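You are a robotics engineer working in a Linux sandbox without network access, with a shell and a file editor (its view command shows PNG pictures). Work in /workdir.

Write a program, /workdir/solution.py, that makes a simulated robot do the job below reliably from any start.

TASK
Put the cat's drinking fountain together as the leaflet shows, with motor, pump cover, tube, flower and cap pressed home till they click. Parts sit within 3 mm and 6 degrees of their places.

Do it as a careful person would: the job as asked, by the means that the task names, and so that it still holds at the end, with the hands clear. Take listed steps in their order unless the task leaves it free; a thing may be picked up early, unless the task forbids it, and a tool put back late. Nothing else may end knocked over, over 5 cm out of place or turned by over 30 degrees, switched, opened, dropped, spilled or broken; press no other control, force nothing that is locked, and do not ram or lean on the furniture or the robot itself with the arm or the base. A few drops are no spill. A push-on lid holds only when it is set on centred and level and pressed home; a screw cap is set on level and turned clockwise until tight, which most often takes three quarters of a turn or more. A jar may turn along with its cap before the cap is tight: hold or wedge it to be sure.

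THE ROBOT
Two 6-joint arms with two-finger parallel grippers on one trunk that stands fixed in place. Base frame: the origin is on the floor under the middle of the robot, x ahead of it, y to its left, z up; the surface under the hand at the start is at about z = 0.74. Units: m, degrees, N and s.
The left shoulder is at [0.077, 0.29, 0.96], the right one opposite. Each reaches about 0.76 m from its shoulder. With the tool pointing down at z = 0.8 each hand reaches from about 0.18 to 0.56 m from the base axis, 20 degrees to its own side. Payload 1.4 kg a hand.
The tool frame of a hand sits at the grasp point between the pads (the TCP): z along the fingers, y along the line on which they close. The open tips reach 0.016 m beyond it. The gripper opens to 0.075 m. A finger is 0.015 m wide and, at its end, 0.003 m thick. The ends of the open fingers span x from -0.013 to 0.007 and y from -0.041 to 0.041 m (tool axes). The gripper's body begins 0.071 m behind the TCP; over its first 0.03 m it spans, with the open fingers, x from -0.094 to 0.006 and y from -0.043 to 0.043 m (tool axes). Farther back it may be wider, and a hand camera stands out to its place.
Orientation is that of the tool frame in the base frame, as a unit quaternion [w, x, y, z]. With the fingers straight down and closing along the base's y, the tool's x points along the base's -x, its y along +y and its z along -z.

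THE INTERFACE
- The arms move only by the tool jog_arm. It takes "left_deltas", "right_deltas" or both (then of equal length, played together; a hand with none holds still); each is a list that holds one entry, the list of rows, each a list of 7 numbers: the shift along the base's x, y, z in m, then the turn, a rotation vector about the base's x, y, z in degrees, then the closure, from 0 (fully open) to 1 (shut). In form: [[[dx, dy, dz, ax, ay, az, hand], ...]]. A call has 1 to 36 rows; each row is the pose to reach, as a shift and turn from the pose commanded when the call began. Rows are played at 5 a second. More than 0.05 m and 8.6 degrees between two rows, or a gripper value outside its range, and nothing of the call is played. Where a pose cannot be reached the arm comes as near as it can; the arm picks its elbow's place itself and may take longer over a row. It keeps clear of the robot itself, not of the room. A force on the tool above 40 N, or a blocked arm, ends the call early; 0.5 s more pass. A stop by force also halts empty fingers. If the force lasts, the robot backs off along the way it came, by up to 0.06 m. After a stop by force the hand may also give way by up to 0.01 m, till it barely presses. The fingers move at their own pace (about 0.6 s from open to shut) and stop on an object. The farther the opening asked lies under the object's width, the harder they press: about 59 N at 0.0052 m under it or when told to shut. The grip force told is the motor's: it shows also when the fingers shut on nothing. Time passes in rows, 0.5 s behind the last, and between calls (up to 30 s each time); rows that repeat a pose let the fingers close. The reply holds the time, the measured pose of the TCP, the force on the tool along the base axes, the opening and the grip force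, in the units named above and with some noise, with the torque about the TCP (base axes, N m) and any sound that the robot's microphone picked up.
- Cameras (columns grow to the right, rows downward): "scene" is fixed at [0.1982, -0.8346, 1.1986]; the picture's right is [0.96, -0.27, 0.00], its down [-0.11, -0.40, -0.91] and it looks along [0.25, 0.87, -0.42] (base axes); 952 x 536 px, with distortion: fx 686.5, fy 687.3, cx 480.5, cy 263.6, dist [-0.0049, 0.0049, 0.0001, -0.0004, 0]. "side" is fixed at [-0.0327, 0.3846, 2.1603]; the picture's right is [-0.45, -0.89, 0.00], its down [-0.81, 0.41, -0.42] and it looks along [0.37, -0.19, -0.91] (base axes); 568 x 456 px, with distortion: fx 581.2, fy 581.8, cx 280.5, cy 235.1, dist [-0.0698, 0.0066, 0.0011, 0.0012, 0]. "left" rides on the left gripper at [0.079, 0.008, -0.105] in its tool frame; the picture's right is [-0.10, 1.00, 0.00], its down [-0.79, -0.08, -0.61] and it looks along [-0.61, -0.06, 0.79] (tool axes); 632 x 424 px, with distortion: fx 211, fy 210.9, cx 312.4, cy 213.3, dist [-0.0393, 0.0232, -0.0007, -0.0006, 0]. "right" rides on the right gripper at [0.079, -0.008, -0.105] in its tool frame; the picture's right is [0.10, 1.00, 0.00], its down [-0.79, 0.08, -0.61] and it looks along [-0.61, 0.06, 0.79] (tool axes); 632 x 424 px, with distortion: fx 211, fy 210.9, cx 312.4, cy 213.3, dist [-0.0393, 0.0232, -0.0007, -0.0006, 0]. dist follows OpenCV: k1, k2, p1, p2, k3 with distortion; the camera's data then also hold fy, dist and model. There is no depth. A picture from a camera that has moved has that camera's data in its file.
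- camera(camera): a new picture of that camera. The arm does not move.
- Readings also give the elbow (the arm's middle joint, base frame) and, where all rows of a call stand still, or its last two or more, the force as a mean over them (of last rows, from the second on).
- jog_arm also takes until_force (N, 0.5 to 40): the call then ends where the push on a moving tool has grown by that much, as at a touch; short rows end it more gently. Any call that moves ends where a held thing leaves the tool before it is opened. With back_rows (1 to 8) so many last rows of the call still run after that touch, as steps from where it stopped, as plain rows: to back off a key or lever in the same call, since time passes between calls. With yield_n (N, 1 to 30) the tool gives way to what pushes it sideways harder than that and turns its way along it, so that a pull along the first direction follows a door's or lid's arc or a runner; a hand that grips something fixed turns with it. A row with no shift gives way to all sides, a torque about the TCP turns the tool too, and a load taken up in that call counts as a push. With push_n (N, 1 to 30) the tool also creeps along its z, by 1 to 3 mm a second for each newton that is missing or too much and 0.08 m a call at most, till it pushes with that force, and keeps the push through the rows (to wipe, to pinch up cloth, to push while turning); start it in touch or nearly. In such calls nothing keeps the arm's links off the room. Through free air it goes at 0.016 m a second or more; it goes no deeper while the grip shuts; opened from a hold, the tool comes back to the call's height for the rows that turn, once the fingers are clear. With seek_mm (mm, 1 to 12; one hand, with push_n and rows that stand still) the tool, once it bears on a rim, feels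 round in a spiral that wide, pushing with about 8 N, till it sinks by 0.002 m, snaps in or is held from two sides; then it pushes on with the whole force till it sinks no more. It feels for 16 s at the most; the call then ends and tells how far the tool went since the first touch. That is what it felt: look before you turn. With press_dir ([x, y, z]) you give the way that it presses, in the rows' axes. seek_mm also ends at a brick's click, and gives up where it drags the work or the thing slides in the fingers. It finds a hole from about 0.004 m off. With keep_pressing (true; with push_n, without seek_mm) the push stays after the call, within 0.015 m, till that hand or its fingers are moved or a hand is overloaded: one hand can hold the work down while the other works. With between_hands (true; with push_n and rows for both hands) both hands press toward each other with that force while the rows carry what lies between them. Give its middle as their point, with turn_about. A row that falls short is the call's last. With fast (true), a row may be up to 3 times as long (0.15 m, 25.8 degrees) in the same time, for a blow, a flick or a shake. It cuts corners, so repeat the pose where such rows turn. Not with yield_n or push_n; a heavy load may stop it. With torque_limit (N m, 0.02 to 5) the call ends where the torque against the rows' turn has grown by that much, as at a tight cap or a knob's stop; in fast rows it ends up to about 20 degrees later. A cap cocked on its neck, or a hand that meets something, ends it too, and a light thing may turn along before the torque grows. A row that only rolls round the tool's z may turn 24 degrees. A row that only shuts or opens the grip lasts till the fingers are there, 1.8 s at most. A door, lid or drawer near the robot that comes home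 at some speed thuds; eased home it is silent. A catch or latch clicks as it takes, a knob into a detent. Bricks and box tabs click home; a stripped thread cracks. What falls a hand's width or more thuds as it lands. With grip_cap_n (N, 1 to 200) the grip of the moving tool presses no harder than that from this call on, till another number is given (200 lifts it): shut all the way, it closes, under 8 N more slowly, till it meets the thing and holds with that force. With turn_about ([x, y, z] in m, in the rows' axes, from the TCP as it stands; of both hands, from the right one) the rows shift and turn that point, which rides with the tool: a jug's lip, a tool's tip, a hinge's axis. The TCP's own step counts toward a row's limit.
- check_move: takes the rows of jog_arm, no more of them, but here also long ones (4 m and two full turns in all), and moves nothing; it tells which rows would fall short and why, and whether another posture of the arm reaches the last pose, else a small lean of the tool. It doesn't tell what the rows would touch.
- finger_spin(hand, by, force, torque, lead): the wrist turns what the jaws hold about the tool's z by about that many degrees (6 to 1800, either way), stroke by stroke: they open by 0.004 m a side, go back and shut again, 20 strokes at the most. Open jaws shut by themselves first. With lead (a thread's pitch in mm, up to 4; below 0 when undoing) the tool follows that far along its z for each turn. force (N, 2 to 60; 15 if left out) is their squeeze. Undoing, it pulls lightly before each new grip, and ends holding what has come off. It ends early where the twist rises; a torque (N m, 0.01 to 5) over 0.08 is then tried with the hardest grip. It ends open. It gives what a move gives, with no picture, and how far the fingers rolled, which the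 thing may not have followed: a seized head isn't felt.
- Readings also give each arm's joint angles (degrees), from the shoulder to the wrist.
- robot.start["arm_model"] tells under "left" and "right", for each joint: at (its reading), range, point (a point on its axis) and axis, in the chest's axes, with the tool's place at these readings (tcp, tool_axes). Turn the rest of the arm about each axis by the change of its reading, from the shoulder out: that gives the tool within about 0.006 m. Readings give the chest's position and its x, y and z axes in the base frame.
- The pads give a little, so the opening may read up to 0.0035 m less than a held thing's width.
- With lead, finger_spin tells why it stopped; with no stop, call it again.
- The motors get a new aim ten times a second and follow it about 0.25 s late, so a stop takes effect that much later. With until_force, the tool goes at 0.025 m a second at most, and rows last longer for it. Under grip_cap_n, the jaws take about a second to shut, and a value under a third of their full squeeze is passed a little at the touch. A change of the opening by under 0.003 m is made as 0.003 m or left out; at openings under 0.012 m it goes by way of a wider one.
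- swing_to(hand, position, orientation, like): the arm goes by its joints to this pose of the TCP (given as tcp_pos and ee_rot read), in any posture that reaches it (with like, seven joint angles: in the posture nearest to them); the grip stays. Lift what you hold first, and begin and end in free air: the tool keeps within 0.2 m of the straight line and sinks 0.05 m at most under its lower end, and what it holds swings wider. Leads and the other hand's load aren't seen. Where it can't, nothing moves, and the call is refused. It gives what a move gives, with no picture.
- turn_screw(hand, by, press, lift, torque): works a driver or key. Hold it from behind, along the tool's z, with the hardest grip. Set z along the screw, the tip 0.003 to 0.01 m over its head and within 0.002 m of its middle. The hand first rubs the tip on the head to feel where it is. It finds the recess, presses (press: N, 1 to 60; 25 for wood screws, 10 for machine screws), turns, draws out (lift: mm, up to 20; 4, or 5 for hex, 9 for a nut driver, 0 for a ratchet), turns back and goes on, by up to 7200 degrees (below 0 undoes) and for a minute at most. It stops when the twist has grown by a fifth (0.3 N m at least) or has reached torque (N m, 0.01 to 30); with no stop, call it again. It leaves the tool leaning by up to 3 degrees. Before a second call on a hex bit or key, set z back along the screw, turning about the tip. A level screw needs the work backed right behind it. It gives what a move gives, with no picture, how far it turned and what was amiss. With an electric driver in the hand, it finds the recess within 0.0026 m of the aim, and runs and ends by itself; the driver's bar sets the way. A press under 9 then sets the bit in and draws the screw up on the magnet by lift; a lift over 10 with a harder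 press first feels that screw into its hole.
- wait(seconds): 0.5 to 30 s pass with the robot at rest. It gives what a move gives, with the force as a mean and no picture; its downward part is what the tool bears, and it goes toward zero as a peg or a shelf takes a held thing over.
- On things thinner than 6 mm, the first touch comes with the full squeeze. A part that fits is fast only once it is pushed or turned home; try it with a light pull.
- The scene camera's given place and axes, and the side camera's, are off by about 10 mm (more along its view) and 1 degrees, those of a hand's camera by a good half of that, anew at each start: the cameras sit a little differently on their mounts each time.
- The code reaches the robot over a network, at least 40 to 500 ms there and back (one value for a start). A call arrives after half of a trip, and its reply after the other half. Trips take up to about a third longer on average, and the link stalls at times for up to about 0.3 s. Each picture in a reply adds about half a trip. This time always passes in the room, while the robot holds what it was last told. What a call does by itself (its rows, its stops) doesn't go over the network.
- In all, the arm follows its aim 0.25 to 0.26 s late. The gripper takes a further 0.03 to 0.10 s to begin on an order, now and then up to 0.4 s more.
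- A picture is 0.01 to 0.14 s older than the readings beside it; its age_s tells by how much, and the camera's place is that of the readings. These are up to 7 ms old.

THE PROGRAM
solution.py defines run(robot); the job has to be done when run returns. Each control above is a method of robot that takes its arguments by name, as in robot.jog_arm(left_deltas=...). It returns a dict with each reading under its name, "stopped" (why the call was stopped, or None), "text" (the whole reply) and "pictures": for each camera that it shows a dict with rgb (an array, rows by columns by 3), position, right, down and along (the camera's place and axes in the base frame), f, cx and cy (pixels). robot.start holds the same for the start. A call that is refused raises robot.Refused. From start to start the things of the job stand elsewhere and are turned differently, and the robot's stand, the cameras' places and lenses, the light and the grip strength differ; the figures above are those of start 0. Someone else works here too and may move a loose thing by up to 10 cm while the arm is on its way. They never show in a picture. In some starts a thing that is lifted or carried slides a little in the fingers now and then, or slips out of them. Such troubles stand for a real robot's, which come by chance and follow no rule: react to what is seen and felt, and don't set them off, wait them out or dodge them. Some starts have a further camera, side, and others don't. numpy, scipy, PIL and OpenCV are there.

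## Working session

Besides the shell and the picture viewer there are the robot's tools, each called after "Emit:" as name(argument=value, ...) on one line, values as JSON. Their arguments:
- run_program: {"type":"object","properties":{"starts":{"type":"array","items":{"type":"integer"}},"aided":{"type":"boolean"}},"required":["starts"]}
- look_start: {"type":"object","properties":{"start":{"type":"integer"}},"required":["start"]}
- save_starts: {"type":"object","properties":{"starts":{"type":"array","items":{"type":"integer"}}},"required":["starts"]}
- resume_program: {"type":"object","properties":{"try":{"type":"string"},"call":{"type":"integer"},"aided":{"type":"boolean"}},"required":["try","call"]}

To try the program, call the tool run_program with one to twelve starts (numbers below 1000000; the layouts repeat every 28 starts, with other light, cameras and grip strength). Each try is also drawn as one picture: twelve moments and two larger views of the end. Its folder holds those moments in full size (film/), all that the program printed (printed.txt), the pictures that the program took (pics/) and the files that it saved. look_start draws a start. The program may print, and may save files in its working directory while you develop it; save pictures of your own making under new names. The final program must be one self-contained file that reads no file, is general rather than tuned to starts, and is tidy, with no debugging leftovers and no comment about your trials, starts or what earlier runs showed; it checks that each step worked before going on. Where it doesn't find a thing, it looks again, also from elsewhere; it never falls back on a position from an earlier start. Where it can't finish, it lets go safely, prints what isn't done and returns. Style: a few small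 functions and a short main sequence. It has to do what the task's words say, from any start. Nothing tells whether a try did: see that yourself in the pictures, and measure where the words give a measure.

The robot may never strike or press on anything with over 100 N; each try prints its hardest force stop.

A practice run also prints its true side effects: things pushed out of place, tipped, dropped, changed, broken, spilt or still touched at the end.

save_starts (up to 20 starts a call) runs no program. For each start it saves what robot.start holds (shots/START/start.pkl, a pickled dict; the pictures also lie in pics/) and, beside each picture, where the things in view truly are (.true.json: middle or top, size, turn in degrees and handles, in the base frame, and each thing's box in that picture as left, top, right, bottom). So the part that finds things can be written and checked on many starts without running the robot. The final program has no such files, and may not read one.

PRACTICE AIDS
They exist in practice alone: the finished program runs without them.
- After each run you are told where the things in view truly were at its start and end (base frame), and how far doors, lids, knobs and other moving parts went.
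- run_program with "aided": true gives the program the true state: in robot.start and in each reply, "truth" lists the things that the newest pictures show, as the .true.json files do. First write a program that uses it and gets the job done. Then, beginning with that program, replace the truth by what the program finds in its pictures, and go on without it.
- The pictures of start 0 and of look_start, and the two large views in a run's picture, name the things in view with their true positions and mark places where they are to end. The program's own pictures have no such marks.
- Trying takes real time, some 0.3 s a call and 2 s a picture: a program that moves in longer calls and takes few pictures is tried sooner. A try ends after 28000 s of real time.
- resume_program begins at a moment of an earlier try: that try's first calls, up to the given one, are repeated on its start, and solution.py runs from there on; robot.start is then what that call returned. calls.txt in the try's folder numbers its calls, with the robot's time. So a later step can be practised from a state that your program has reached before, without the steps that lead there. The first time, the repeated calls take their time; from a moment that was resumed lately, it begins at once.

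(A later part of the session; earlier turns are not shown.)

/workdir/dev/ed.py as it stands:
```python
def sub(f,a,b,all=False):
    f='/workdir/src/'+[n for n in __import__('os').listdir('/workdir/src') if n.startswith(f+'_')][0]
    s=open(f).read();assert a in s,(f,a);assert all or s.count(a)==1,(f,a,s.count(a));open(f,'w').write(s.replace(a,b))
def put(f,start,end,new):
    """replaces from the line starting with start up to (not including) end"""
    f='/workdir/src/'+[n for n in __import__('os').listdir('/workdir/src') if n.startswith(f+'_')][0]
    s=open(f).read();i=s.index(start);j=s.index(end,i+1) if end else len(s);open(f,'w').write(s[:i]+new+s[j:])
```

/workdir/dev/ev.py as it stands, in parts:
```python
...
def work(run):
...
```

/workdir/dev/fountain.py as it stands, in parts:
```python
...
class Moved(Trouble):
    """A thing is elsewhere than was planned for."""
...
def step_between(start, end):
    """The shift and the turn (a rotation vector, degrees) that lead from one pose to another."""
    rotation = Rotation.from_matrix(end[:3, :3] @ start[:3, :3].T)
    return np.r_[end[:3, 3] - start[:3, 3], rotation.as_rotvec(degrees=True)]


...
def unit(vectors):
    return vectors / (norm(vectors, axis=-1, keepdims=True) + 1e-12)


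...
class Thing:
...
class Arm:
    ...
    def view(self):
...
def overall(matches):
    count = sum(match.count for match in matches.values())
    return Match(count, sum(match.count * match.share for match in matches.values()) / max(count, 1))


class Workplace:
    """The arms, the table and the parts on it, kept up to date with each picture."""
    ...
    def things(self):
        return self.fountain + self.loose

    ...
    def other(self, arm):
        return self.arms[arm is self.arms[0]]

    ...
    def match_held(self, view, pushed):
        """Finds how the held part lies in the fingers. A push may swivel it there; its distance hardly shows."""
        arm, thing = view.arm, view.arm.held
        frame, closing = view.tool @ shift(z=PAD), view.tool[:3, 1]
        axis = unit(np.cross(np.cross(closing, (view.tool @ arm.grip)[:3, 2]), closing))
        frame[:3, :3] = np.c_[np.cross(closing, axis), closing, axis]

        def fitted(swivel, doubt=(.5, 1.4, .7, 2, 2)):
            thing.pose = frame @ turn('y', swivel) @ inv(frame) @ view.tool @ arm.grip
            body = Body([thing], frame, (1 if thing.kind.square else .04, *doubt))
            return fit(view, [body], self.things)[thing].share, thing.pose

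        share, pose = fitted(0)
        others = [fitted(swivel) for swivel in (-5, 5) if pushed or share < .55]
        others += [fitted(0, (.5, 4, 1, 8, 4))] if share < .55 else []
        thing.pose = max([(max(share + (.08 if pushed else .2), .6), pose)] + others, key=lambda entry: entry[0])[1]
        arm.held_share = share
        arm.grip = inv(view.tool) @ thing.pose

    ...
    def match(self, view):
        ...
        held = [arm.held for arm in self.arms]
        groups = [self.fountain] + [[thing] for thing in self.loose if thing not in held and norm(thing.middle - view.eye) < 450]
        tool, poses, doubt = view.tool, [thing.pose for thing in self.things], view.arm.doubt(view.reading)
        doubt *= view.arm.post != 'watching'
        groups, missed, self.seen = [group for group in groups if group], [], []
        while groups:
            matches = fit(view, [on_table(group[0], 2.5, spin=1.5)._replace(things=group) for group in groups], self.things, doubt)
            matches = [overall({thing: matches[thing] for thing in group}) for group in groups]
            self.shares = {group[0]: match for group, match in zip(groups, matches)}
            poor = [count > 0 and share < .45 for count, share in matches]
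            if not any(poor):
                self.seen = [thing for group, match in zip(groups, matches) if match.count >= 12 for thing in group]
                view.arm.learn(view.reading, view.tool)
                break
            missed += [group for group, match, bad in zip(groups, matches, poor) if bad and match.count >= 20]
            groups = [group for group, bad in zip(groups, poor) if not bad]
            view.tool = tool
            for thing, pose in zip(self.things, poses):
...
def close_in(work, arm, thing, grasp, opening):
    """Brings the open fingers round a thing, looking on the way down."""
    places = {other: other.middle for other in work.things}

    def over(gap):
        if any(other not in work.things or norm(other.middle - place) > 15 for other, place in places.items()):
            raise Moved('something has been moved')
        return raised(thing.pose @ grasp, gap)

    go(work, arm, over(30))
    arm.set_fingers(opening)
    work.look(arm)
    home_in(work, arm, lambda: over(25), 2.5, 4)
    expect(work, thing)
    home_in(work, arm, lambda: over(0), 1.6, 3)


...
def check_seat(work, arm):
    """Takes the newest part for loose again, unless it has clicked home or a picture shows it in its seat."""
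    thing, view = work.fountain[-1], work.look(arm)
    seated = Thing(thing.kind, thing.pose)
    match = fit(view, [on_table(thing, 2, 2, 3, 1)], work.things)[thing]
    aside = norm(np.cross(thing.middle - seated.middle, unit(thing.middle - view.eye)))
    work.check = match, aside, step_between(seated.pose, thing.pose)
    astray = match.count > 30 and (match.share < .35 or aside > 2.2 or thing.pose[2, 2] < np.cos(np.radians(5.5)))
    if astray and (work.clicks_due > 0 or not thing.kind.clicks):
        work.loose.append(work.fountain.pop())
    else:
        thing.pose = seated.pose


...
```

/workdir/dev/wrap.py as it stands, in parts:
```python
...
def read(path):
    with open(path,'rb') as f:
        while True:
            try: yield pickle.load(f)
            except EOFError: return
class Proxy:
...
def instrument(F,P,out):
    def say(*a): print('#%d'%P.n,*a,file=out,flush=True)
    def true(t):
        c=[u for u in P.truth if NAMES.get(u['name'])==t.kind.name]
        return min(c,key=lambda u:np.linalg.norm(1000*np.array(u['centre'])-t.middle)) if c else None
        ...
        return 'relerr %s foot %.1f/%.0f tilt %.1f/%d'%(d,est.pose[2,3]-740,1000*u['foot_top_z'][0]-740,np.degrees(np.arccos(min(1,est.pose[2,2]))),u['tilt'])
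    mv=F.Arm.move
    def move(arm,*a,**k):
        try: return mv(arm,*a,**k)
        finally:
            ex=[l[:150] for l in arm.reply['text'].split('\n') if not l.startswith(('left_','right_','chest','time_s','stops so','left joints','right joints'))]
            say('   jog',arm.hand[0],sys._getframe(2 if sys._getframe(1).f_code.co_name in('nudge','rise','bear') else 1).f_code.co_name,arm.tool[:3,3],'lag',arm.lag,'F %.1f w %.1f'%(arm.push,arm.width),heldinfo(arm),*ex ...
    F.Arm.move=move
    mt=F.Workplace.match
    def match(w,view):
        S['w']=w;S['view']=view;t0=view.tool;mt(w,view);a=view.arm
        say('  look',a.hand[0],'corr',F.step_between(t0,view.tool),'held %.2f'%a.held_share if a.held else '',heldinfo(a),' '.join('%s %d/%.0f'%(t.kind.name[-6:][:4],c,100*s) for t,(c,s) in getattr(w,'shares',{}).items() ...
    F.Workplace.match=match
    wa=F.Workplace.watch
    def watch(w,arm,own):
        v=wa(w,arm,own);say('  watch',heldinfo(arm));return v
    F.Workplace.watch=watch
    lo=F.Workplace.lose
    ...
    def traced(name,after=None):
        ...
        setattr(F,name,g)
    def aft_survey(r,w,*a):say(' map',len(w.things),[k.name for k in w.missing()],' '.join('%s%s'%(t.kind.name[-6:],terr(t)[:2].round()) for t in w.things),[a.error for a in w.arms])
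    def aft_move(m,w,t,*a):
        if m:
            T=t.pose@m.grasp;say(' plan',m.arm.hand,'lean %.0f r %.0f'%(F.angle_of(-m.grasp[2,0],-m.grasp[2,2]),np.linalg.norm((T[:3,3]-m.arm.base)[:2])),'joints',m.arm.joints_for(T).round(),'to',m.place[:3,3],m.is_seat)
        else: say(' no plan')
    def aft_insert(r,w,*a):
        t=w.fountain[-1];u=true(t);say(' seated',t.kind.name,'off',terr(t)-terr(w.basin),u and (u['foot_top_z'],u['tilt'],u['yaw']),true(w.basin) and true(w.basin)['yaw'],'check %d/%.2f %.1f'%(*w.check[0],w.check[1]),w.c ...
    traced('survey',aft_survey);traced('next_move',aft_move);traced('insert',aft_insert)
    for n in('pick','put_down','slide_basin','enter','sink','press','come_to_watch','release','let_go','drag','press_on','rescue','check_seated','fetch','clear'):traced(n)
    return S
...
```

View /workdir/v/a.png

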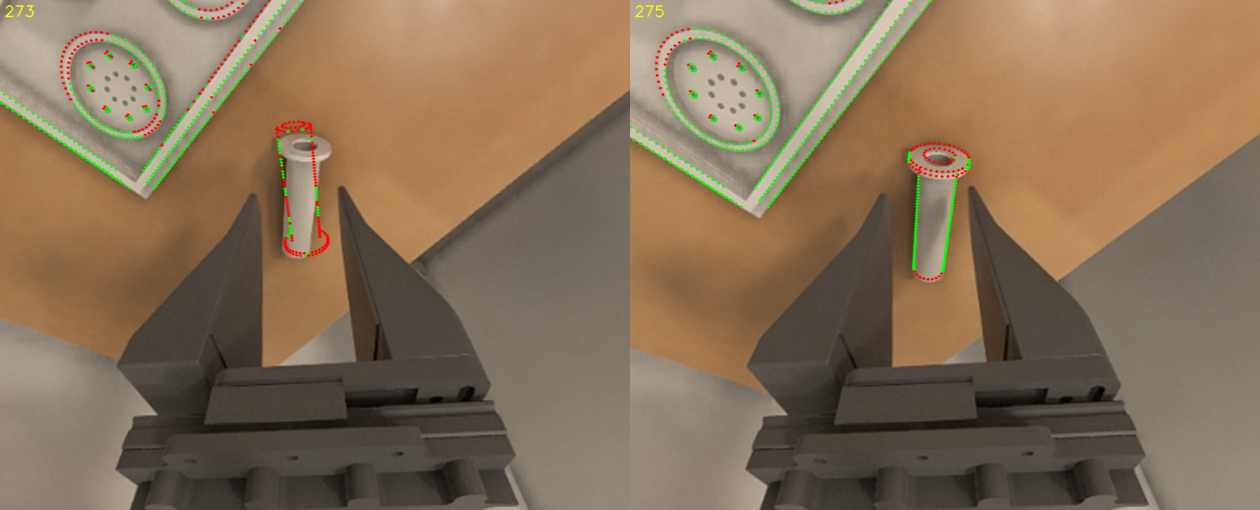

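```bash
cd /workdir; cat src/c_view.py src/f_survey.py; cat dev/lab.py | head -30; cat solution.py
```

```text
# ---------------------------------------------------------------- pictures

# The two edges of a finger that its camera sees against the room (tool axes, y from the pad).
FINGER_OUTER = np.array([(5.6, 2.4, 15.8), (5.7, 5.4, -.3), (5.8, 7.4, -11.6), (5.9, 12.9, -25.1),
                         (5.9, 18.7, -38.8), (5.9, 22.3, -47.7)])
FINGER_INNER = np.array([(6, .3, 16), (-5, 0, 15.7), (-13.2, .1, 7.1), (-18.5, .1, .8), (-31.3, 1, -13),
                         (-41.1, 1.6, -24)])
FINGER_ROOT = np.array([(7, 0, -68), (7, 23, -53), (7, 23, -68), (-94, 0, -68), (-94, 8, -68)])
PALM = np.array([(x, y, z) for x in (8, -90) for y in (-50, 50) for z in (-64, -110)])
TONES = np.float32([(1 / 3, .82, .47), (1 / 3, 0, -.94), (1 / 3, -.82, .47)])     # to brightness and two hues


def both_fingers(points, opening):
    points = points + [0, opening / 2, 0]
    return [points, points * [1, -1, 1]]


@dataclass(eq=False)
class Fingers:
    pose: np.ndarray
    opening: float

    def edges(self, eye):
        pieces = []
        for line, outward in ((FINGER_OUTER, 1), (FINGER_INNER, -1)):
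            for points, sign in zip(both_fingers(line, self.opening), (outward, -outward)):
                along = np.diff(points, axis=0)
                pieces += [(points[:-1] + share * along, unit(along), 0 * along + [0, sign, 0], 0 * along + LIGHTER)
                           for share in (.1, .3, .5, .7, .9)]
        return map(np.concatenate, zip(*pieces))


def sample(image, pixels, how=cv2.INTER_LINEAR):
    """An image's values at pixels (an array of rows of them)."""
    pixels = np.clip(pixels, -9, 9999).astype(np.float32)
    if not pixels.size:
        return np.zeros(pixels.shape[:2] + image.shape[2:], image.dtype)
    return cv2.remap(image, pixels, None, how, borderMode=cv2.BORDER_REPLICATE)


def contrast(before, after, side):
    """How strong the edges between two samples are; nothing where they change the wrong way."""
    change = after - before
    return np.sqrt(np.einsum('...i,...i', change, change)) * (np.einsum('...i,...i', change, np.float32(side)) >= 0)


def outline_mask(shape, pixel_sets):
    mask = np.zeros(shape[:2], np.uint8)
    for pixels in pixel_sets:
        cv2.fillConvexPoly(mask, cv2.convexHull(np.round(np.clip(pixels, -9999, 9999)).astype(np.int32)), 1)
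    return mask


class View:
    """A hand camera's picture, with the best guess of where the tool truly was."""

    def __init__(self, picture, tool, mount):
        self.tool, self.mount = tool, mount
        self.focal = np.array([picture['f'], picture.get('fy', picture['f'])])
        self.centre = np.array([picture['cx'], picture['cy']])
        self.lens = np.array(picture.get('dist', [0] * 5), float)
        self.rgb = np.asarray(picture['rgb'], np.float32)
        self.smooth = cv2.GaussianBlur(self.rgb @ TONES / self.rgb.mean(), (0, 0), .6)
        self.clear = np.pad(np.ones(np.subtract(self.rgb.shape[:2], 6), np.uint8), 3)

    def blank_out(self, tool, opening):
        """Leaves out the part of the picture that a gripper covers."""
        covers = both_fingers(np.r_[FINGER_OUTER, FINGER_INNER, FINGER_ROOT], opening) + [PALM]
        mask = outline_mask(self.rgb.shape, [self.project(apply(tool, points)) for points in covers])
        self.clear[cv2.dilate(mask, np.ones((5, 5), np.uint8)) > 0] = 0

    @property
    def eye(self):
        return apply(self.tool, self.mount[:3, 3])

    def project(self, points):
        points = apply(inv(self.tool @ self.mount), points)
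        depth = np.maximum(points[..., 2], .3 * np.hypot(points[..., 0], points[..., 1]) + 1e-6)
        x, y = points[..., 0] / depth, points[..., 1] / depth
        k1, k2, p1, p2, k3 = self.lens
        r = x * x + y * y
        stretch = 1 + r * (k1 + r * (k2 + r * k3))
        bent = [x * stretch + 2 * p1 * x * y + p2 * (r + 2 * x * x), y * stretch + 2 * p2 * x * y + p1 * (r + 2 * y * y)]
        return np.stack(bent, -1) * self.focal + self.centre

    def shows(self, points):
        return sample(self.clear, self.project(points)[None], cv2.INTER_NEAREST)[0] > 0

    def find_edges(self, pixels, normals, side, reach):
        """How far along their normals the picture's edges lie from the pixels, and how sure each is."""
        steps = np.arange(-reach - 1, reach + 1.1, .5)
        lines = pixels[:, None] + normals[:, None] * steps[:, None]
        beside = (normals[:, ::-1] * [1, -1])[:, None]
        profile = sum(sample(self.smooth, lines + k * beside, cv2.INTER_CUBIC) for k in (-1, 0, 1)) / 3
        strength = contrast(profile[:, :-2], profile[:, 2:], side[:, None])
        low, middle, high, steps = strength[:, :-2], strength[:, 1:-1], strength[:, 2:], steps[2:-2]
        score = (middle >= np.maximum(low, high)) * np.minimum(middle, .15) * np.exp(-(steps / reach) ** 2)
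        best = np.arange(len(pixels)), score.argmax(1)
        low, middle, high = low[best], middle[best], high[best]
        offset = steps[best[1]] + np.clip(.25 * (low - high) / np.minimum(low - 2 * middle + high, -1e-9), -.25, .25)
        return offset, np.clip((middle - .012) / .05, 0, 1) * (score[best] > 0)


# ---------------------------------------------------------------- fitting outlines to a picture

# Things that move as one: the frame of their freedom, and how far they may be off in it (mm, degrees).
Body = namedtuple('Body', 'things frame doubt')
Edges = namedtuple('Edges', 'points normals side weight')
Match = namedtuple('Match', 'count share')


def visible_edges(view, thing, scene):
    points, along, outward, side = thing.edges(apply(inv(thing.pose), view.eye))
    keep = view.shows(apply(thing.pose, points))
    keep[keep] = ~hidden(apply(thing.pose, points[keep]), view.eye, scene, thing)
    at, ahead, outside = view.project(apply(thing.pose, np.array([points, points + .1 * along, points + .1 * outward])))
    normals = unit(ahead - at)[:, ::-1] * [1, -1]
    normals *= np.where(((outside - at) * normals).sum(1) < 0, -1, 1)[:, None]
    return Edges(points[keep], normals[keep], side[keep], np.minimum(6 * norm(ahead - at, axis=1), 1.5)[keep])


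def gather(edges, things):
    """The edges of several things as one set, in the base frame."""
    placed = [edges[thing]._replace(points=apply(thing.pose, edges[thing].points)) for thing in things]
    return Edges(*map(np.concatenate, zip(*placed)))


def best_shift(view, edges, frame, doubt):
    """The shift in a frame, within two and a half times the doubt, that lays the edges best on the picture's."""
    points, normals, side, _ = (values[::len(edges.points) // 160 + 1] for values in edges)
    if len(points) < 8 or max(doubt) < 1.5:
        return np.zeros(3)
    spacing = max(1.2 if min(doubt) < 1.5 else 2.0, max(doubt) / 16)
    counts = [int(2.5 * value / spacing) * (value >= 1.5) for value in doubt]
    shifts = spacing * np.stack(np.meshgrid(*[np.arange(-n, n + 1) for n in counts]), -1).reshape(-1, 3)
    pixels = view.project(points + (shifts @ frame[:3, :3].T)[:, None])
    across, along = (np.minimum(contrast(sample(view.smooth, pixels - 1.5 * way), sample(view.smooth, pixels + 1.5 * way), sign), .3)
                     for way, sign in ((normals, side), (normals[:, ::-1] * [1, -1], EITHER)))
    score = (across - .7 * along).mean(1) - .001 * ((shifts / np.maximum(doubt, 1.5)) ** 2).sum(1)
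    return shifts[score.argmax()]


def fit(view, bodies, scene, tool_doubt=(0,) * 6, search=True):
    """Moves the bodies and the view's tool till the outlines lie on the picture's edges.

    Tells for each thing how many of its edge points should show, and which share of them does.
    """
    things = list(dict.fromkeys(thing for body in bodies for thing in body.things))
    bodies = [Body(things, view.tool, tool_doubt)] + bodies
    doubt = np.maximum([body.doubt for body in bodies], 1e-3)
    moved = np.zeros(doubt.shape)

    def move(index, step):
        moved[index] += step
        frame = bodies[index].frame
        motion = frame @ twist(step) @ inv(frame)
        if index == 0:
            view.tool = inv(motion) @ view.tool
        else:
            for thing in bodies[index].things:
                thing.pose = motion @ thing.pose

    edges = {thing: visible_edges(view, thing, scene) for thing in things}
    if search:
        for index, body in enumerate(bodies):
            move(index, np.r_[best_shift(view, gather(edges, body.things), body.frame, doubt[index, :3]), 0, 0, 0])
        edges = {thing: visible_edges(view, thing, scene) for thing in things}
    owner = np.repeat(np.arange(len(things)), [len(edges[thing].side) for thing in things])
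    if len(owner) == 0:
        return dict.fromkeys(things, Match(0, 0))
    members = [np.isin(owner, [things.index(thing) for thing in body.things])[:, None] for body in bodies]
    for reach in (4, 3, 2, 1.5, 1.5):
        points, normals, side, worth = gather(edges, things)
        pixels = view.project(points)
        offset, sure = view.find_edges(pixels, normals, side, reach)
        slope = ((view.project(points + .01 * np.eye(3)[:, None]) - pixels) * normals).sum(-1).T / .01
        effect = np.hstack([member * np.c_[slope @ body.frame[:3, :3],
                                           np.radians(np.cross(points - body.frame[:3, 3], slope) @ body.frame[:3, :3])]
                            for member, body in zip(members, bodies)])
        steps, firmness = np.zeros(doubt.size), doubt.ravel() ** -2
        for _ in range(3):
            weight = worth * sure / (1 + ((offset - effect @ steps) * 3 / reach) ** 2)
            steps = np.linalg.solve(effect.T * weight @ effect + np.diag(firmness),
                                    effect.T @ (weight * offset) - firmness * moved.ravel())
        for index, step in enumerate(steps.reshape(-1, 6)):
            move(index, step)
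    met = sure * (abs(offset) < .8)
    return {thing: Match((owner == k).sum(), met[owner == k].sum() / max(1, (owner == k).sum()))
            for k, thing in enumerate(things)}


def true_mount(picture, tool, opening):
    """Where a camera sits on its gripper, from where it shows the fingers."""
    camera = shift(*1000 * np.array(picture['position']))
    camera[:3, :3] = Rotation.from_matrix(np.transpose([picture[key] for key in ('right', 'down', 'along')])).as_matrix()
    view, fingers = View(picture, tool, inv(tool) @ camera), Fingers(tool, opening)
    match = fit(view, [Body([fingers], camera, (7, 7, 14, .5, .5, .5))], [])[fingers]
    return inv(fingers.pose) @ camera, match.share


# ---------------------------------------------------------------- surveying the table

def spot_of(sighting, error):
    """Where a sighted thing's middle lies in the plane, if the arm's readings have this error."""
    thing, view = sighting.thing, sighting.view
    tool = view.arm.truly(view.reading, error)
    eye, middle = apply(tool @ inv(view.tool), np.array([view.eye, thing.middle]))
    height = Thing(thing.kind, resting(thing.kind, thing.lying)).middle[2]
    return (eye + (middle - eye) * (height - eye[2]) / (middle[2] - eye[2]))[:2]


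def agree(one, other, within):
    axis = 2 if one.lying else 0
    turned_alike = one.pose[:3, axis] @ other.pose[:3, axis] > .9 or not (one.lying or one.kind is BASIN)
    return one.kind is other.kind and one.lying == other.lying and turned_alike and norm(one.middle - other.middle) < within


def choose(found, wanted, within=14, taken=(), least=.1):
    """The wanted kinds' most likely things, each as its best sightings from the different views."""
    groups = []
    for seed in found:
        alike = sorted((other for other in found if agree(seed.thing, other.thing, within)), key=lambda other: other.quality)
        groups.append(sorted({other.view: other for other in alike}.values(), key=lambda other: -other.quality))
    wanted, taken, chosen = list(wanted), list(taken), []
    for group in sorted(groups, key=lambda group: -sum(sighting.quality ** 2 for sighting in group)):
        thing = group[0].thing
        free = all(norm((thing.middle - other.middle)[:2]) > .9 * (thing.kind.radius + other.kind.radius) for other in taken)
        if thing.kind in wanted and free and sum(sighting.quality ** 2 for sighting in group) > least:
            wanted.remove(thing.kind)
            taken.append(thing)
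            chosen.append(group)
    return chosen


def calibrate(arms, views):
    """Finds the arms' errors roughly, as those that put each part in one place from all views."""
    marks = (SLEEVE, FLOAT, CARTRIDGE, CAP, FLOWER, MOTOR, COVER, HOLDER, DISH)
    found = [sighting for view in views for sighting in sightings(view, [(kind, False) for kind in marks])]
    groups = choose([sighting for sighting in found if sighting.quality > .3], marks, within=70)

    def misfit(values):
        errors = dict(zip(arms, values.reshape(2, 9) * ARM_DOUBT))
        spots = [np.array([spot_of(sighting, errors[sighting.view.arm]) for sighting in group]) for group in groups]
        drift = [step_between(view.reading, view.arm.truly(view.reading, errors[view.arm]))[:3] for view in views]
        return np.concatenate([(spot - spot.mean(0)).ravel() / 2.5 for spot in spots] + [values, np.ravel(drift) / 12])

    values = least_squares(misfit, np.zeros(18), loss='soft_l1', max_nfev=12).x
    for arm, error in zip(arms, values.reshape(2, 9) * ARM_DOUBT):
        arm.error, arm.error_spread = error, np.diag(ARM_DOUBT / 3) ** 2


def settled(sighting):
    """The pose of a sighted thing, put exactly to rest on the table."""
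    thing = sighting.thing
    axis = thing.pose[:3, 2 if thing.lying else 0]
    spot = spot_of(sighting, sighting.view.arm.error)
    return shift(*spot) @ turn('z', angle_of(axis[1], axis[0])) @ resting(thing.kind, thing.lying)
# offline helpers
import sys,glob,pickle,types,os
os.environ.setdefault('OMP_NUM_THREADS','1');os.environ.setdefault('OPENBLAS_NUM_THREADS','1')
import numpy as np,cv2
np.set_printoptions(precision=1,suppress=True,linewidth=200)
def build():
    src=''.join(open(f).read() for f in sorted(glob.glob('/workdir/src/[a-z]_*.py')))
    open('/workdir/dev/fountain.py','w').write(src);return src
build()
import fountain as F
from fountain import *
from sheet import sheet
NAMES={'fountain basin':BASIN,'pump motor':MOTOR,'pump rotor':ROTOR,'pump cover':COVER,'pump sleeve':SLEEVE,'riser tube':TUBE,'mineral cartridge':CARTRIDGE,'level float':FLOAT,'filter holder':HOLDER,'carbon filter':FILTER,'drinking dish':DISH,'flower spout':FLOWER,'bubbler cap':CAP}
def reading(o,h):
    q=o[h+'_ee_rot'];T=shift(*1000*np.array(o[h+'_tcp_pos']));T[:3,:3]=Rotation.from_quat(q,scalar_first=True).as_matrix();return T
def true_things(truth):
    out=[]
    for t in truth:
        k=NAMES.get(t['name'])
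        if k is None: continue
        c=1000*np.array(t['centre'])
        if t['tilt']>45: P=shift(*c)@turn('z',t['yaw'])@turn('y',t['tilt'])@shift(0,0,-k.height/2)
        else: P=shift(c[0],c[1],1000*t['foot_top_z'][0])@turn('z',t['yaw'])
        out.append(Thing(k,P))
    return out
def shots(name):
    """(hand, picture, reading, opening, truth, tag, reply)"""
    L=pickle.load(open('/workdir/dev/'+name+'.pkl','rb'));out=[]
    for e in L:
        o=e['o']
import sys
sys.path.insert(0,'/workdir/dev')
import wrap
def run(robot): wrap.main(robot)
```

```bash
cd /workdir/dev; grep -H "out of reach" ../runs/02[4-9]*/trace.txt | sed 's/\[[^]]*\]//g' | cut -c9-200 | head -20; cat > e2.py <<'E'
from ed import *
sub('h',"            self.shares = {group[0]: match for group, match in zip(groups, matches)}\n","")
sub('h',"        arm.held_share = share\n","")
sub('j',"    work.check = match, aside, step_between(seated.pose, thing.pose)\n","")
sub('j','''    places = {other: other.middle for other in work.things}

    def over(gap):
        if any(other not in work.things or norm(other.middle - place) > 15 for other, place in places.items()):
            raise Moved('something has been moved')
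''','''    places, planned = {other: other.middle for other in work.things}, thing.pose

    def over(gap):
        if any(other not in work.things or norm(other.middle - place) > 15 for other, place in places.items()):
            raise Moved('something has been moved')
        if norm(step_between(planned, thing.pose)[3:]) > 20:
            raise Moved(f'the {thing.kind.name} lies turned another way')
''')
s=open('wrap.py').read()
s=s.replace("    mt=F.Workplace.match\n","""    ft=F.fit;fits=[]
    def fit(view,bodies,*a,**k):
        before=[b.things[0].pose for b in bodies];r=ft(view,bodies,*a,**k)
        who=sys._getframe(1).f_code.co_name
        if who=='match':S['shares']={b.things[0]:F.overall({t:r[t] for t in b.things}) for b in bodies}
        if who=='fitted' and sys._getframe(1).f_locals['swivel']==0 and sys._getframe(1).f_locals['doubt'][1]<2:view.arm.held_share=r[bodies[0].things[0]].share
        if who=='check_seat':
            t=bodies[0].things[0];S['check']=(t,r[t],F.norm(np.cross(t.middle-F.Thing(t.kind,before[0]).middle,F.unit(t.middle-view.eye))),F.step_between(before[0],t.pose))
        return r
    F.fit=fit
    mt=F.Workplace.match
""")
s=s.replace("getattr(w,'shares',{}).items()","S.get('shares',{}).items()").replace("'held %.2f'%a.held_share","'held %.2f'%getattr(a,'held_share',0)")
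s=s.replace("t=w.fountain[-1];u=true(t);say(' seated',","t,*c=S['check'];u=true(t);say(' seated' if t in w.fountain else ' ASTRAY',").replace("(*w.check[0],w.check[1]),w.check[2]","(*c[0],c[1]),c[2]")
s=s.replace("traced('insert',aft_insert)","traced('insert');traced('check_seat',aft_insert)")
open('wrap.py','w').write(s)
E
python e2.py; python -c "import lab"; python mock.py 0 3 | tail -5; grep -c seated mock.txt; awk 'length>130' fountain.py | wc -l; wc -l fountain.py
```

```text
026_start27/trace.txt:#195    jog l steer  lag  F -0.1 w 34.2  left hand out of reach, approached as far as the arm can: row 4 (row 4: joint 6 at its end (1 is at the shoulder); short by 0.001
026_start42/trace.txt:#897    jog r set_fingers  lag  F 0.7 w 20.7 relerr  foot 122.4/119 tilt 0.6/0 right hand out of reach, approached as far as the arm can: row 1 (row 1: the arm can't take
027_start55/trace.txt:#276    jog l steer  lag  F -1.4 w 34.3  left hand out of reach, approached as far as the arm can: row 4 (row 4: joint 6 at its end (1 is at the shoulder); short by 0.001
027_start55/trace.txt:#277    jog l relax  lag  F -0.5 w 34.3  left hand out of reach, approached as far as the arm can: row 2 (row 2: joint 6 at its end (1 is at the shoulder); short by 0.01 
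The fountain is put together.
0 430 calls 22s
The fountain is put together.
3 473 calls 34s
36
5
1848 fountain.py
```

```bash
cd /workdir/dev; grep -h "out of reach" ../runs/026_start42/trace.txt | cut -c100-400; python - <<'E'
import wrap
for n,(name,kw,o) in enumerate(wrap.read('../runs/026_start42/log.pkl')):
    if n in(896,897,898):print(n,o.get('right_joint angles'),o.get('right_width'),[l for l in o['text'].split('\n') if 'reach' in l])
    if n>898:break
E
./q 026_start42 890 900 130
```

```text
  -3.7] foot 122.4/119 tilt 0.6/0 right hand out of reach, approached as far as the arm can: row 1 (row 1: the arm can't take that pose from this posture; short by 0.0 m and 3.0 degree head pan, tilt: [5.7, 57.4]
896 None None []
897 [44.0, 41.0, 0.0, 69.9, 34.0, 85.6, -3.7] 0.0207 ["right hand out of reach, approached as far as the arm can: row 1 (row 1: the arm can't take that pose from this posture; short by 0.0 m and 3.0 degrees)"]
898 [43.7, 37.8, 0.0, 73.6, 33.6, 85.5, -3.8] 0.0207 []
#890 r sink [448.7 72.1 901.2] L[-8.4 -9.3 -7.6] F 1.3 w 9.5 e[-0.1 0.5 -0.6] f126.3/121 t0.5/10 head pan, tilt: [5.7, 57.4]
#891 r sink [448.6 72.2 896.3] L[-8.3 -9.3 -7.1] F 5.2 w 9.5 e[-0. 0.4 0.4] f121.3/117 t0.6/9 head pan, tilt: [5.7, 57.4]
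#892 r sink [448.1 72.2 894.7] L[-7.8 -9.3 -8.] F 6.2 w 9.5 e[0.5 0.3 -0.] f119.8/116 t0.6/8 head pan, tilt: [5.7, 57.4]
#893 r sink [447.8 72.2 893.3] L[-7.5 -9.3 -9.1] F 5.6 w 9.5 e[0.8 0.3 0.4] f118.4/115 t0.6/7 head pan, tilt: [5.7, 57.4]
#894 r sink [447.8 72.1 892.7] L[-7.5 -9.2 -11.] F 10.1 w 9.5 e[0.8 0.4 1.] f117.8/115 t0.6/7 head pan, tilt: [5.7, 57.4]
#895 r unload [447.7 71.8 895.4] L[-7.4 -8.9 -8.1] F 3.7 w 9.5 e[1. 0.8 0.2] f120.5/117 t0.4/6 head pan, tilt: [5.7, 57.4]
#896 @r [0.1 0.3 1.2 0.1 -0.4 0.] h0.52 e[1.1 0.2 -0.2] f120.9/117 t0.8/6 basi 507/79
#896 RELEASE right 21
#897 r set_fingers [447.4 73.3 898.] L[-7.1 -10.1 -9.6] F 0.7 w 20.7 e[0.3 -2. -3.7] f122.4/119 t0.6/0 right hand out of reach, ap
#898 r release [440.4 63.1 904.9] L[-0.1 0.1 2.3] F -1.0 w 20.7 head pan, tilt: [5.7, 57.4]
#899 @r [-0.2 -0.3 -1.5 -0.3 -0.1 -0.] basi 625/81
#899 seated flower off [-0.2 -0.4 0.8] ([0.859, 0.886], 0, 34.0) -89.0 check 60/0.46 0.6 [-0.4 0.6 0.4 1.6 -0.8 -0.1] due 1
#899 PRESS_ON flower[451.5 76.1 871.3]
#900 r travel [304.8 -413.5 971.5] L[-0.1 -0.6 0.8] F -0.2 w 20.7 head pan, tilt: [5.7, 57.4]
```

Emit:
run_program(starts=[56,58,62,63,67,69,71,73], aided=true)

```text
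start 56: the program ran to its end; ended at 1658 s after 868 calls; force stops 0; side effects: none; picture: runs/028_start56/film.png
truly, at the start (base frame, m): fountain basin middle [0.52, 0.05, 0.775], turned -90.0 degrees; pump rotor middle [0.636, 0.119, 0.754], turned 79.0 degrees; pump sleeve middle [0.489, 0.197, 0.756], turned -97.0 degrees; level float middle [0.482, -0.12, 0.749], turned -40.0 degrees; mineral cartridge middle [0.341, -0.027, 0.761], turned 1.0 degrees; filter holder middle [0.574, 0.446, 0.753], turned -144.0 degrees; carbon filter middle [0.435, -0.208, 0.748], turned 116.0 degrees; carbon filter middle [0.553, -0.124, 0.748], turned -37.0 degrees; carbon filter middle [0.626, -0.1, 0.748], turned -101.0 degrees; carbon filter middle [0.564, 0.198, 0.748], turned -6.0 degrees; drinking dish middle [0.588, -0.277, 0.757], turned -87.0 degrees; pump motor middle [0.37, 0.048, 0.755], turned -117.0 degrees; pump cover middle [0.408, 0.2, 0.757], turned 132.0 degrees; riser tube middle [0.406, 0.377, 0.752], turned 44.0 degrees; flower spout middle [0.447, -0.331, 0.753], turned -103.0 degrees; bubbler cap middle [0.37, -0.353, 0.748], turned -128.0 degrees
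truly, at the end (base frame, m): fountain basin middle [0.473, 0.055, 0.775], turned -87.0 degrees; pump rotor middle [0.474, 0.055, 0.775], turned 107.0 degrees; pump sleeve middle [0.474, 0.055, 0.771], turned -63.0 degrees; level float middle [0.47, 0.106, 0.757], turned -49.0 degrees; mineral cartridge middle [0.477, 0.006, 0.769], turned 55.0 degrees; filter holder middle [0.473, 0.054, 0.813], turned -176.0 degrees; carbon filter middle [0.514, 0.019, 0.811], turned 150.0 degrees; carbon filter middle [0.438, 0.014, 0.811], turned -4.0 degrees; carbon filter middle [0.51, 0.095, 0.811], turned -83.0 degrees; carbon filter middle [0.434, 0.09, 0.811], turned -31.0 degrees; drinking dish middle [0.474, 0.055, 0.831], turned -86.0 degrees; pump motor middle [0.473, 0.055, 0.763], turned -100.0 degrees; pump cover middle [0.473, 0.055, 0.789], turned 90.0 degrees; riser tube middle [0.473, 0.055, 0.832], turned -18.0 degrees; flower spout middle [0.473, 0.055, 0.871], turned -71.0 degrees; bubbler cap middle [0.473, 0.055, 0.884], turned -64.0 degrees
The fountain is put together.
calls 868 real 1494 cpu 74

start 58: the program ran to its end; ended at 1948 s after 1116 calls; force stops 0; side effects: none; picture: runs/028_start58/film.png
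truly, at the start (base frame, m): fountain basin middle [0.558, -0.034, 0.775], turned -94.0 degrees; pump rotor middle [0.375, 0.11, 0.754], turned -36.0 degrees; pump sleeve middle [0.506, 0.117, 0.756], turned -50.0 degrees; level float middle [0.389, 0.052, 0.749], turned 39.0 degrees; mineral cartridge middle [0.391, -0.053, 0.761], turned -22.0 degrees; filter holder middle [0.638, 0.303, 0.753], turned 89.0 degrees; carbon filter middle [0.457, -0.16, 0.748], turned 100.0 degrees; carbon filter middle [0.583, -0.17, 0.748], turned -171.0 degrees; carbon filter middle [0.499, -0.277, 0.748], turned -88.0 degrees; carbon filter middle [0.612, 0.106, 0.748], turned -46.0 degrees; drinking dish middle [0.591, -0.422, 0.757], turned 0.0 degrees; pump motor middle [0.387, -0.12, 0.755], turned -157.0 degrees; pump cover middle [0.415, 0.21, 0.757], turned 131.0 degrees; riser tube middle [0.454, 0.294, 0.752], turned -157.0 degrees; flower spout middle [0.422, -0.349, 0.753], turned 59.0 degrees; bubbler cap middle [0.366, -0.21, 0.748], turned 119.0 degrees
truly, at the end (base frame, m): fountain basin middle [0.449, -0.017, 0.775], turned -98.0 degrees; pump rotor middle [0.448, -0.016, 0.775], turned -83.0 degrees; pump sleeve middle [0.449, -0.017, 0.771], turned -26.0 degrees; level float middle [0.455, 0.032, 0.757], turned -15.0 degrees; mineral cartridge middle [0.443, -0.066, 0.769], turned 165.0 degrees; filter holder middle [0.449, -0.016, 0.813], turned 82.0 degrees; carbon filter middle [0.418, 0.027, 0.811], turned 108.0 degrees; carbon filter middle [0.407, -0.049, 0.811], turned -149.0 degrees; carbon filter middle [0.483, -0.06, 0.811], turned -141.0 degrees; carbon filter middle [0.493, 0.015, 0.811], turned -84.0 degrees; drinking dish middle [0.449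, -0.017, 0.83], turned 83.0 degrees; pump motor middle [0.449, -0.017, 0.763], turned -164.0 degrees; pump cover middle [0.449, -0.017, 0.789], turned 93.0 degrees; riser tube middle [0.449, -0.017, 0.832], turned 38.0 degrees; flower spout middle [0.449, -0.017, 0.871], turned 96.0 degrees; bubbler cap middle [0.449, -0.017, 0.884], turned 156.0 degrees
Trying again: the left arm was stopped
Trying again: the left arm was stopped
Trying again: the filter holder is not where it was
Trying again: the flower does not go into its seat
The fountain is put together.
calls 1116 real 1831 cpu 95

start 62: the program ran to its end; ended at 2139 s after 1069 calls; force stops 1, the hardest at 40 N; side effects: none; picture: runs/028_start62/film.png
truly, at the start (base frame, m): fountain basin middle [0.512, -0.069, 0.775], turned -94.0 degrees; pump rotor middle [0.449, 0.189, 0.754], turned 19.0 degrees; pump sleeve middle [0.363, -0.041, 0.756], turned -48.0 degrees; level float middle [0.382, 0.052, 0.749], turned 54.0 degrees; mineral cartridge middle [0.403, -0.235, 0.761], turned 96.0 degrees; filter holder middle [0.574, 0.274, 0.753], turned 95.0 degrees; carbon filter middle [0.474, -0.216, 0.748], turned 24.0 degrees; carbon filter middle [0.51, -0.299, 0.748], turned -134.0 degrees; carbon filter middle [0.593, -0.242, 0.748], turned 161.0 degrees; carbon filter middle [0.623, 0.072, 0.748], turned -25.0 degrees; drinking dish middle [0.689, -0.407, 0.757], turned -8.0 degrees; pump motor middle [0.387, 0.187, 0.755], turned -155.0 degrees; pump cover middle [0.467, 0.087, 0.757], turned 163.0 degrees; riser tube middle [0.522, 0.12, 0.752], turned 91.0 degrees; flower spout middle [0.426, -0.353, 0.753], turned -63.0 degrees; bubbler cap middle [0.34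, -0.253, 0.748], turned -3.0 degrees
truly, at the end (base frame, m): fountain basin middle [0.424, -0.072, 0.775], turned -96.0 degrees; pump rotor middle [0.424, -0.072, 0.775], turned -7.0 degrees; pump sleeve middle [0.424, -0.073, 0.771], turned -70.0 degrees; level float middle [0.43, -0.022, 0.757], turned 46.0 degrees; mineral cartridge middle [0.42, -0.122, 0.769], turned 162.0 degrees; filter holder middle [0.425, -0.072, 0.813], turned 84.0 degrees; carbon filter middle [0.459, -0.113, 0.811], turned -43.0 degrees; carbon filter middle [0.466, -0.037, 0.811], turned -82.0 degrees; carbon filter middle [0.382, -0.106, 0.811], turned -160.0 degrees; carbon filter middle [0.391, -0.029, 0.811], turned -61.0 degrees; drinking dish middle [0.425, -0.071, 0.831], turned -6.0 degrees; pump motor middle [0.424, -0.072, 0.763], turned -174.0 degrees; pump cover middle [0.424, -0.072, 0.789], turned 143.0 degrees; riser tube middle [0.424, -0.072, 0.832], turned 54.0 degrees; flower spout middle [0.424, -0.072, 0.871], turned -21.0 degrees; bubbler cap middle [0.424, -0.072, 0.884], turned 6.0 degrees
Trying again: something has been moved
Trying again: something has been moved
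Trying again: the right arm was stopped
Trying again: the dish does not go into its seat
The fountain is put together.
calls 1069 real 2159 cpu 87

start 63: the program ran to its end; ended at 1216 s after 768 calls; force stops 0; side effects: none; picture: runs/028_start63/film.png
truly, at the start (base frame, m): fountain basin middle [0.539, 0.021, 0.775], turned -86.0 degrees; pump rotor middle [0.381, 0.366, 0.754], turned -100.0 degrees; pump sleeve middle [0.395, 0.299, 0.756], turned 122.0 degrees; level float middle [0.399, 0.193, 0.749], turned -80.0 degrees; mineral cartridge middle [0.525, -0.152, 0.761], turned -118.0 degrees; filter holder middle [0.599, 0.382, 0.753], turned 175.0 degrees; carbon filter middle [0.38, 0.035, 0.748], turned -123.0 degrees; carbon filter middle [0.392, -0.416, 0.748], turned -78.0 degrees; carbon filter middle [0.387, -0.111, 0.748], turned -76.0 degrees; carbon filter middle [0.597, 0.237, 0.748], turned -169.0 degrees; drinking dish middle [0.537, -0.403, 0.757], turned -159.0 degrees; pump motor middle [0.426, 0.141, 0.755], turned -91.0 degrees; pump cover middle [0.462, 0.431, 0.757], turned 33.0 degrees; riser tube middle [0.484, 0.171, 0.752], turned -82.0 degrees; flower spout middle [0.364, -0.252, 0.753], turned -137.0 degrees; bubbler cap middle [0.498, -0.205, 0.748], turned 61.0 degrees
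truly, at the end (base frame, m): fountain basin middle [0.46, 0.014, 0.775], turned -89.0 degrees; pump rotor middle [0.46, 0.014, 0.775], turned -134.0 degrees; pump sleeve middle [0.461, 0.014, 0.771], turned 48.0 degrees; level float middle [0.46, 0.063, 0.757], turned -136.0 degrees; mineral cartridge middle [0.462, -0.036, 0.769], turned -38.0 degrees; filter holder middle [0.461, 0.014, 0.813], turned 91.0 degrees; carbon filter middle [0.499, -0.023, 0.811], turned -123.0 degrees; carbon filter middle [0.498, 0.052, 0.811], turned -32.0 degrees; carbon filter middle [0.422, 0.051, 0.811], turned -58.0 degrees; carbon filter middle [0.424, -0.024, 0.811], turned 147.0 degrees; drinking dish middle [0.461, 0.013, 0.83], turned -89.0 degrees; pump motor middle [0.46, 0.014, 0.763], turned -45.0 degrees; pump cover middle [0.46, 0.014, 0.789], turned -42.0 degrees; riser tube middle [0.46, 0.014, 0.832], turned -56.0 degrees; flower spout middle [0.46, 0.014, 0.871], turned -119.0 degrees; bubbler cap middle [0.46, 0.014, 0.884], turned 76.0 degrees
The fountain is put together.
calls 768 real 1121 cpu 64

start 67: the program ran to its end; ended at 1745 s after 1011 calls; force stops 0; side effects: none; picture: runs/028_start67/film.png
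truly, at the start (base frame, m): fountain basin middle [0.572, -0.105, 0.775], turned -91.0 degrees; pump rotor middle [0.45, 0.274, 0.754], turned 96.0 degrees; pump sleeve middle [0.524, 0.022, 0.756], turned -179.0 degrees; level float middle [0.564, -0.327, 0.749], turned -173.0 degrees; mineral cartridge middle [0.457, 0.026, 0.761], turned 164.0 degrees; filter holder middle [0.657, 0.275, 0.753], turned -14.0 degrees; carbon filter middle [0.675, -0.276, 0.748], turned 104.0 degrees; carbon filter middle [0.497, -0.263, 0.748], turned -113.0 degrees; carbon filter middle [0.427, -0.248, 0.748], turned 168.0 degrees; carbon filter middle [0.426, -0.149, 0.748], turned 109.0 degrees; drinking dish middle [0.739, -0.44, 0.757], turned 9.0 degrees; pump motor middle [0.492, 0.144, 0.755], turned 44.0 degrees; pump cover middle [0.63, 0.073, 0.757], turned 43.0 degrees; riser tube middle [0.556, 0.118, 0.752], turned 80.0 degrees; flower spout middle [0.497, -0.575, 0.753], turned -97.0 degrees; bubbler cap middle [0.507, -0.458, 0.748], turned -98.0 degrees
truly, at the end (base frame, m): fountain basin middle [0.46, -0.05, 0.775], turned -94.0 degrees; pump rotor middle [0.46, -0.05, 0.775], turned 42.0 degrees; pump sleeve middle [0.46, -0.051, 0.771], turned -154.0 degrees; level float middle [0.464, -0.001, 0.757], turned -102.0 degrees; mineral cartridge middle [0.457, -0.099, 0.769], turned -154.0 degrees; filter holder middle [0.461, -0.051, 0.813], turned -94.0 degrees; carbon filter middle [0.426, -0.011, 0.811], turned 115.0 degrees; carbon filter middle [0.502, -0.015, 0.811], turned -88.0 degrees; carbon filter middle [0.496, -0.091, 0.811], turned -167.0 degrees; carbon filter middle [0.42, -0.085, 0.811], turned 150.0 degrees; drinking dish middle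 [0.461, -0.051, 0.83], turned 86.0 degrees; pump motor middle [0.46, -0.05, 0.763], turned 9.0 degrees; pump cover middle [0.46, -0.05, 0.789], turned 9.0 degrees; riser tube middle [0.46, -0.05, 0.832], turned 28.0 degrees; flower spout middle [0.46, -0.05, 0.871], turned -34.0 degrees
Trying again: the dish is not where it was
The fountain is put together.
calls 1011 real 1551 cpu 94

start 69: the program ran to its end; ended at 1500 s after 854 calls; force stops 0; side effects: none; picture: runs/028_start69/film.png
truly, at the start (base frame, m): fountain basin middle [0.52, -0.1, 0.775], turned -90.0 degrees; pump rotor middle [0.389, 0.075, 0.754], turned -101.0 degrees; pump sleeve middle [0.518, 0.043, 0.756], turned -59.0 degrees; level float middle [0.444, 0.048, 0.749], turned 156.0 degrees; mineral cartridge middle [0.428, -0.237, 0.761], turned 54.0 degrees; filter holder middle [0.614, 0.257, 0.753], turned -20.0 degrees; carbon filter middle [0.372, -0.438, 0.748], turned -41.0 degrees; carbon filter middle [0.559, -0.223, 0.748], turned -114.0 degrees; carbon filter middle [0.552, -0.318, 0.748], turned -90.0 degrees; carbon filter middle [0.598, 0.105, 0.748], turned 167.0 degrees; drinking dish middle [0.57, -0.455, 0.757], turned 166.0 degrees; pump motor middle [0.382, -0.165, 0.755], turned 49.0 degrees; pump cover middle [0.439, 0.137, 0.757], turned 45.0 degrees; riser tube middle [0.437, 0.234, 0.752], turned -128.0 degrees; flower spout middle [0.423, -0.559, 0.753], turned 10.0 degrees; bubbler cap middle [0.489, -0.285, 0.748], turned -15.0 degrees
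truly, at the end (base frame, m): fountain basin middle [0.418, -0.08, 0.775], turned -93.0 degrees; pump rotor middle [0.418, -0.081, 0.775], turned -122.0 degrees; pump sleeve middle [0.418, -0.081, 0.771], turned -47.0 degrees; level float middle [0.421, -0.031, 0.757], turned 78.0 degrees; mineral cartridge middle [0.416, -0.129, 0.769], turned 124.0 degrees; filter holder middle [0.419, -0.081, 0.813], turned -93.0 degrees; carbon filter middle [0.459, -0.044, 0.811], turned -16.0 degrees; carbon filter middle [0.454, -0.121, 0.811], turned -86.0 degrees; carbon filter middle [0.378, -0.117, 0.811], turned -93.0 degrees; carbon filter middle [0.383, -0.042, 0.811], turned 134.0 degrees; drinking dish middle [0.419, -0.08, 0.831], turned -93.0 degrees; pump motor middle [0.418, -0.08, 0.763], turned 89.0 degrees; pump cover middle [0.418, -0.08, 0.789], turned 28.0 degrees; riser tube middle [0.418, -0.08, 0.832], turned -73.0 degrees; flower spout middle [0.418, -0.08, 0.871], turned 73.0 degrees; bubbler cap middle [0.418, -0.08, 0.884], turned 42.0 degrees
Trying again: the left arm was stopped
Trying again: the right arm was stopped
Trying again: something has been moved
The fountain is put together.
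calls 854 real 1418 cpu 68

start 71: the program ran to its end; ended at 1474 s after 819 calls; force stops 0; side effects: none; picture: runs/028_start71/film.png
truly, at the start (base frame, m): fountain basin middle [0.551, -0.039, 0.775], turned -85.0 degrees; pump rotor middle [0.628, 0.102, 0.754], turned -3.0 degrees; pump sleeve middle [0.415, 0.334, 0.756], turned 98.0 degrees; level float middle [0.386, -0.26, 0.749], turned 144.0 degrees; mineral cartridge middle [0.446, -0.417, 0.761], turned 128.0 degrees; filter holder middle [0.558, 0.251, 0.753], turned -97.0 degrees; carbon filter middle [0.414, 0.006, 0.748], turned 64.0 degrees; carbon filter middle [0.557, -0.188, 0.748], turned 143.0 degrees; carbon filter middle [0.63, -0.196, 0.748], turned -86.0 degrees; carbon filter middle [0.477, -0.2, 0.748], turned 9.0 degrees; drinking dish middle [0.599, -0.393, 0.757], turned 165.0 degrees; pump motor middle [0.445, 0.118, 0.755], turned 22.0 degrees; pump cover middle [0.555, 0.103, 0.757], turned 25.0 degrees; riser tube middle [0.362, 0.082, 0.752], turned -161.0 degrees; flower spout middle [0.374, -0.177, 0.753], turned -56.0 degrees; bubbler cap middle [0.381, -0.343, 0.748], turned -147.0 degrees
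truly, at the end (base frame, m): fountain basin middle [0.463, -0.022, 0.775], turned -89.0 degrees; pump rotor middle [0.463, -0.022, 0.775], turned -30.0 degrees; pump sleeve middle [0.463, -0.021, 0.771], turned 53.0 degrees; level float middle [0.462, 0.029, 0.757], turned -141.0 degrees; mineral cartridge middle [0.464, -0.07, 0.77], turned -110.0 degrees; filter holder middle [0.464, -0.022, 0.813], turned -89.0 degrees; carbon filter middle [0.425, 0.016, 0.811], turned 96.0 degrees; carbon filter middle [0.427, -0.06, 0.811], turned 174.0 degrees; carbon filter middle [0.503, -0.059, 0.811], turned -40.0 degrees; carbon filter middle [0.502, 0.017, 0.811], turned 24.0 degrees; drinking dish middle [0.464, -0.022, 0.83], turned -179.0 degrees; pump motor middle [0.463, -0.022, 0.763], turned -7.0 degrees; pump cover middle [0.463, -0.022, 0.789], turned -51.0 degrees; riser tube middle [0.463, -0.022, 0.832], turned 123.0 degrees; flower spout middle [0.463, -0.022, 0.871], turned -43.0 degrees; bubbler cap middle [0.463, -0.022, 0.884], turned -102.0 degrees
Trying again: something has been moved
The fountain is put together.
calls 819 real 1350 cpu 67

start 73: the program ran to its end; ended at 1534 s after 1006 calls; force stops 0; side effects: none; picture: runs/028_start73/film.png
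truly, at the start (base frame, m): fountain basin middle [0.485, -0.021, 0.775], turned -103.0 degrees; pump rotor middle [0.335, 0.355, 0.754], turned 19.0 degrees; pump sleeve middle [0.368, 0.445, 0.756], turned 7.0 degrees; level float middle [0.38, -0.238, 0.749], turned -53.0 degrees; mineral cartridge middle [0.327, -0.184, 0.761], turned -19.0 degrees; filter holder middle [0.582, 0.345, 0.753], turned -68.0 degrees; carbon filter middle [0.322, -0.055, 0.748], turned -71.0 degrees; carbon filter middle [0.49, -0.193, 0.748], turned -172.0 degrees; carbon filter middle [0.552, -0.238, 0.748], turned 171.0 degrees; carbon filter middle [0.433, 0.192, 0.748], turned -155.0 degrees; drinking dish middle [0.567, -0.362, 0.757], turned -4.0 degrees; pump motor middle [0.347, 0.051, 0.755], turned -104.0 degrees; pump cover middle [0.338, 0.238, 0.757], turned 46.0 degrees; riser tube middle [0.337, 0.138, 0.752], turned 107.0 degrees; flower spout middle [0.365, -0.346, 0.753], turned 123.0 degrees; bubbler cap middle [0.344, -0.129, 0.748], turned -147.0 degrees
truly, at the end (base frame, m): fountain basin middle [0.46, -0.001, 0.775], turned -102.0 degrees; pump rotor middle [0.46, -0.001, 0.775], turned -42.0 degrees; pump sleeve middle [0.46, -0.001, 0.771], turned -80.0 degrees; level float middle [0.47, 0.047, 0.757], turned -59.0 degrees; mineral cartridge middle [0.451, -0.05, 0.769], turned 43.0 degrees; filter holder middle [0.461, -0.002, 0.813], turned -102.0 degrees; carbon filter middle [0.506, 0.027, 0.811], turned -143.0 degrees; carbon filter middle [0.491, -0.047, 0.811], turned -154.0 degrees; carbon filter middle [0.416, -0.031, 0.811], turned 144.0 degrees; carbon filter middle [0.432, 0.043, 0.811], turned 163.0 degrees; drinking dish middle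 [0.46, -0.001, 0.831], turned 78.0 degrees; pump motor middle [0.46, -0.001, 0.763], turned -101.0 degrees; pump cover middle [0.46, -0.001, 0.789], turned 4.0 degrees; riser tube middle [0.46, -0.001, 0.832], turned -101.0 degrees; flower spout middle [0.46, -0.001, 0.871], turned 169.0 degrees; bubbler cap middle [0.46, -0.001, 0.884], turned -119.0 degrees
Trying again: something has been moved
The fountain is put together.
calls 1006 real 1397 cpu 73
```

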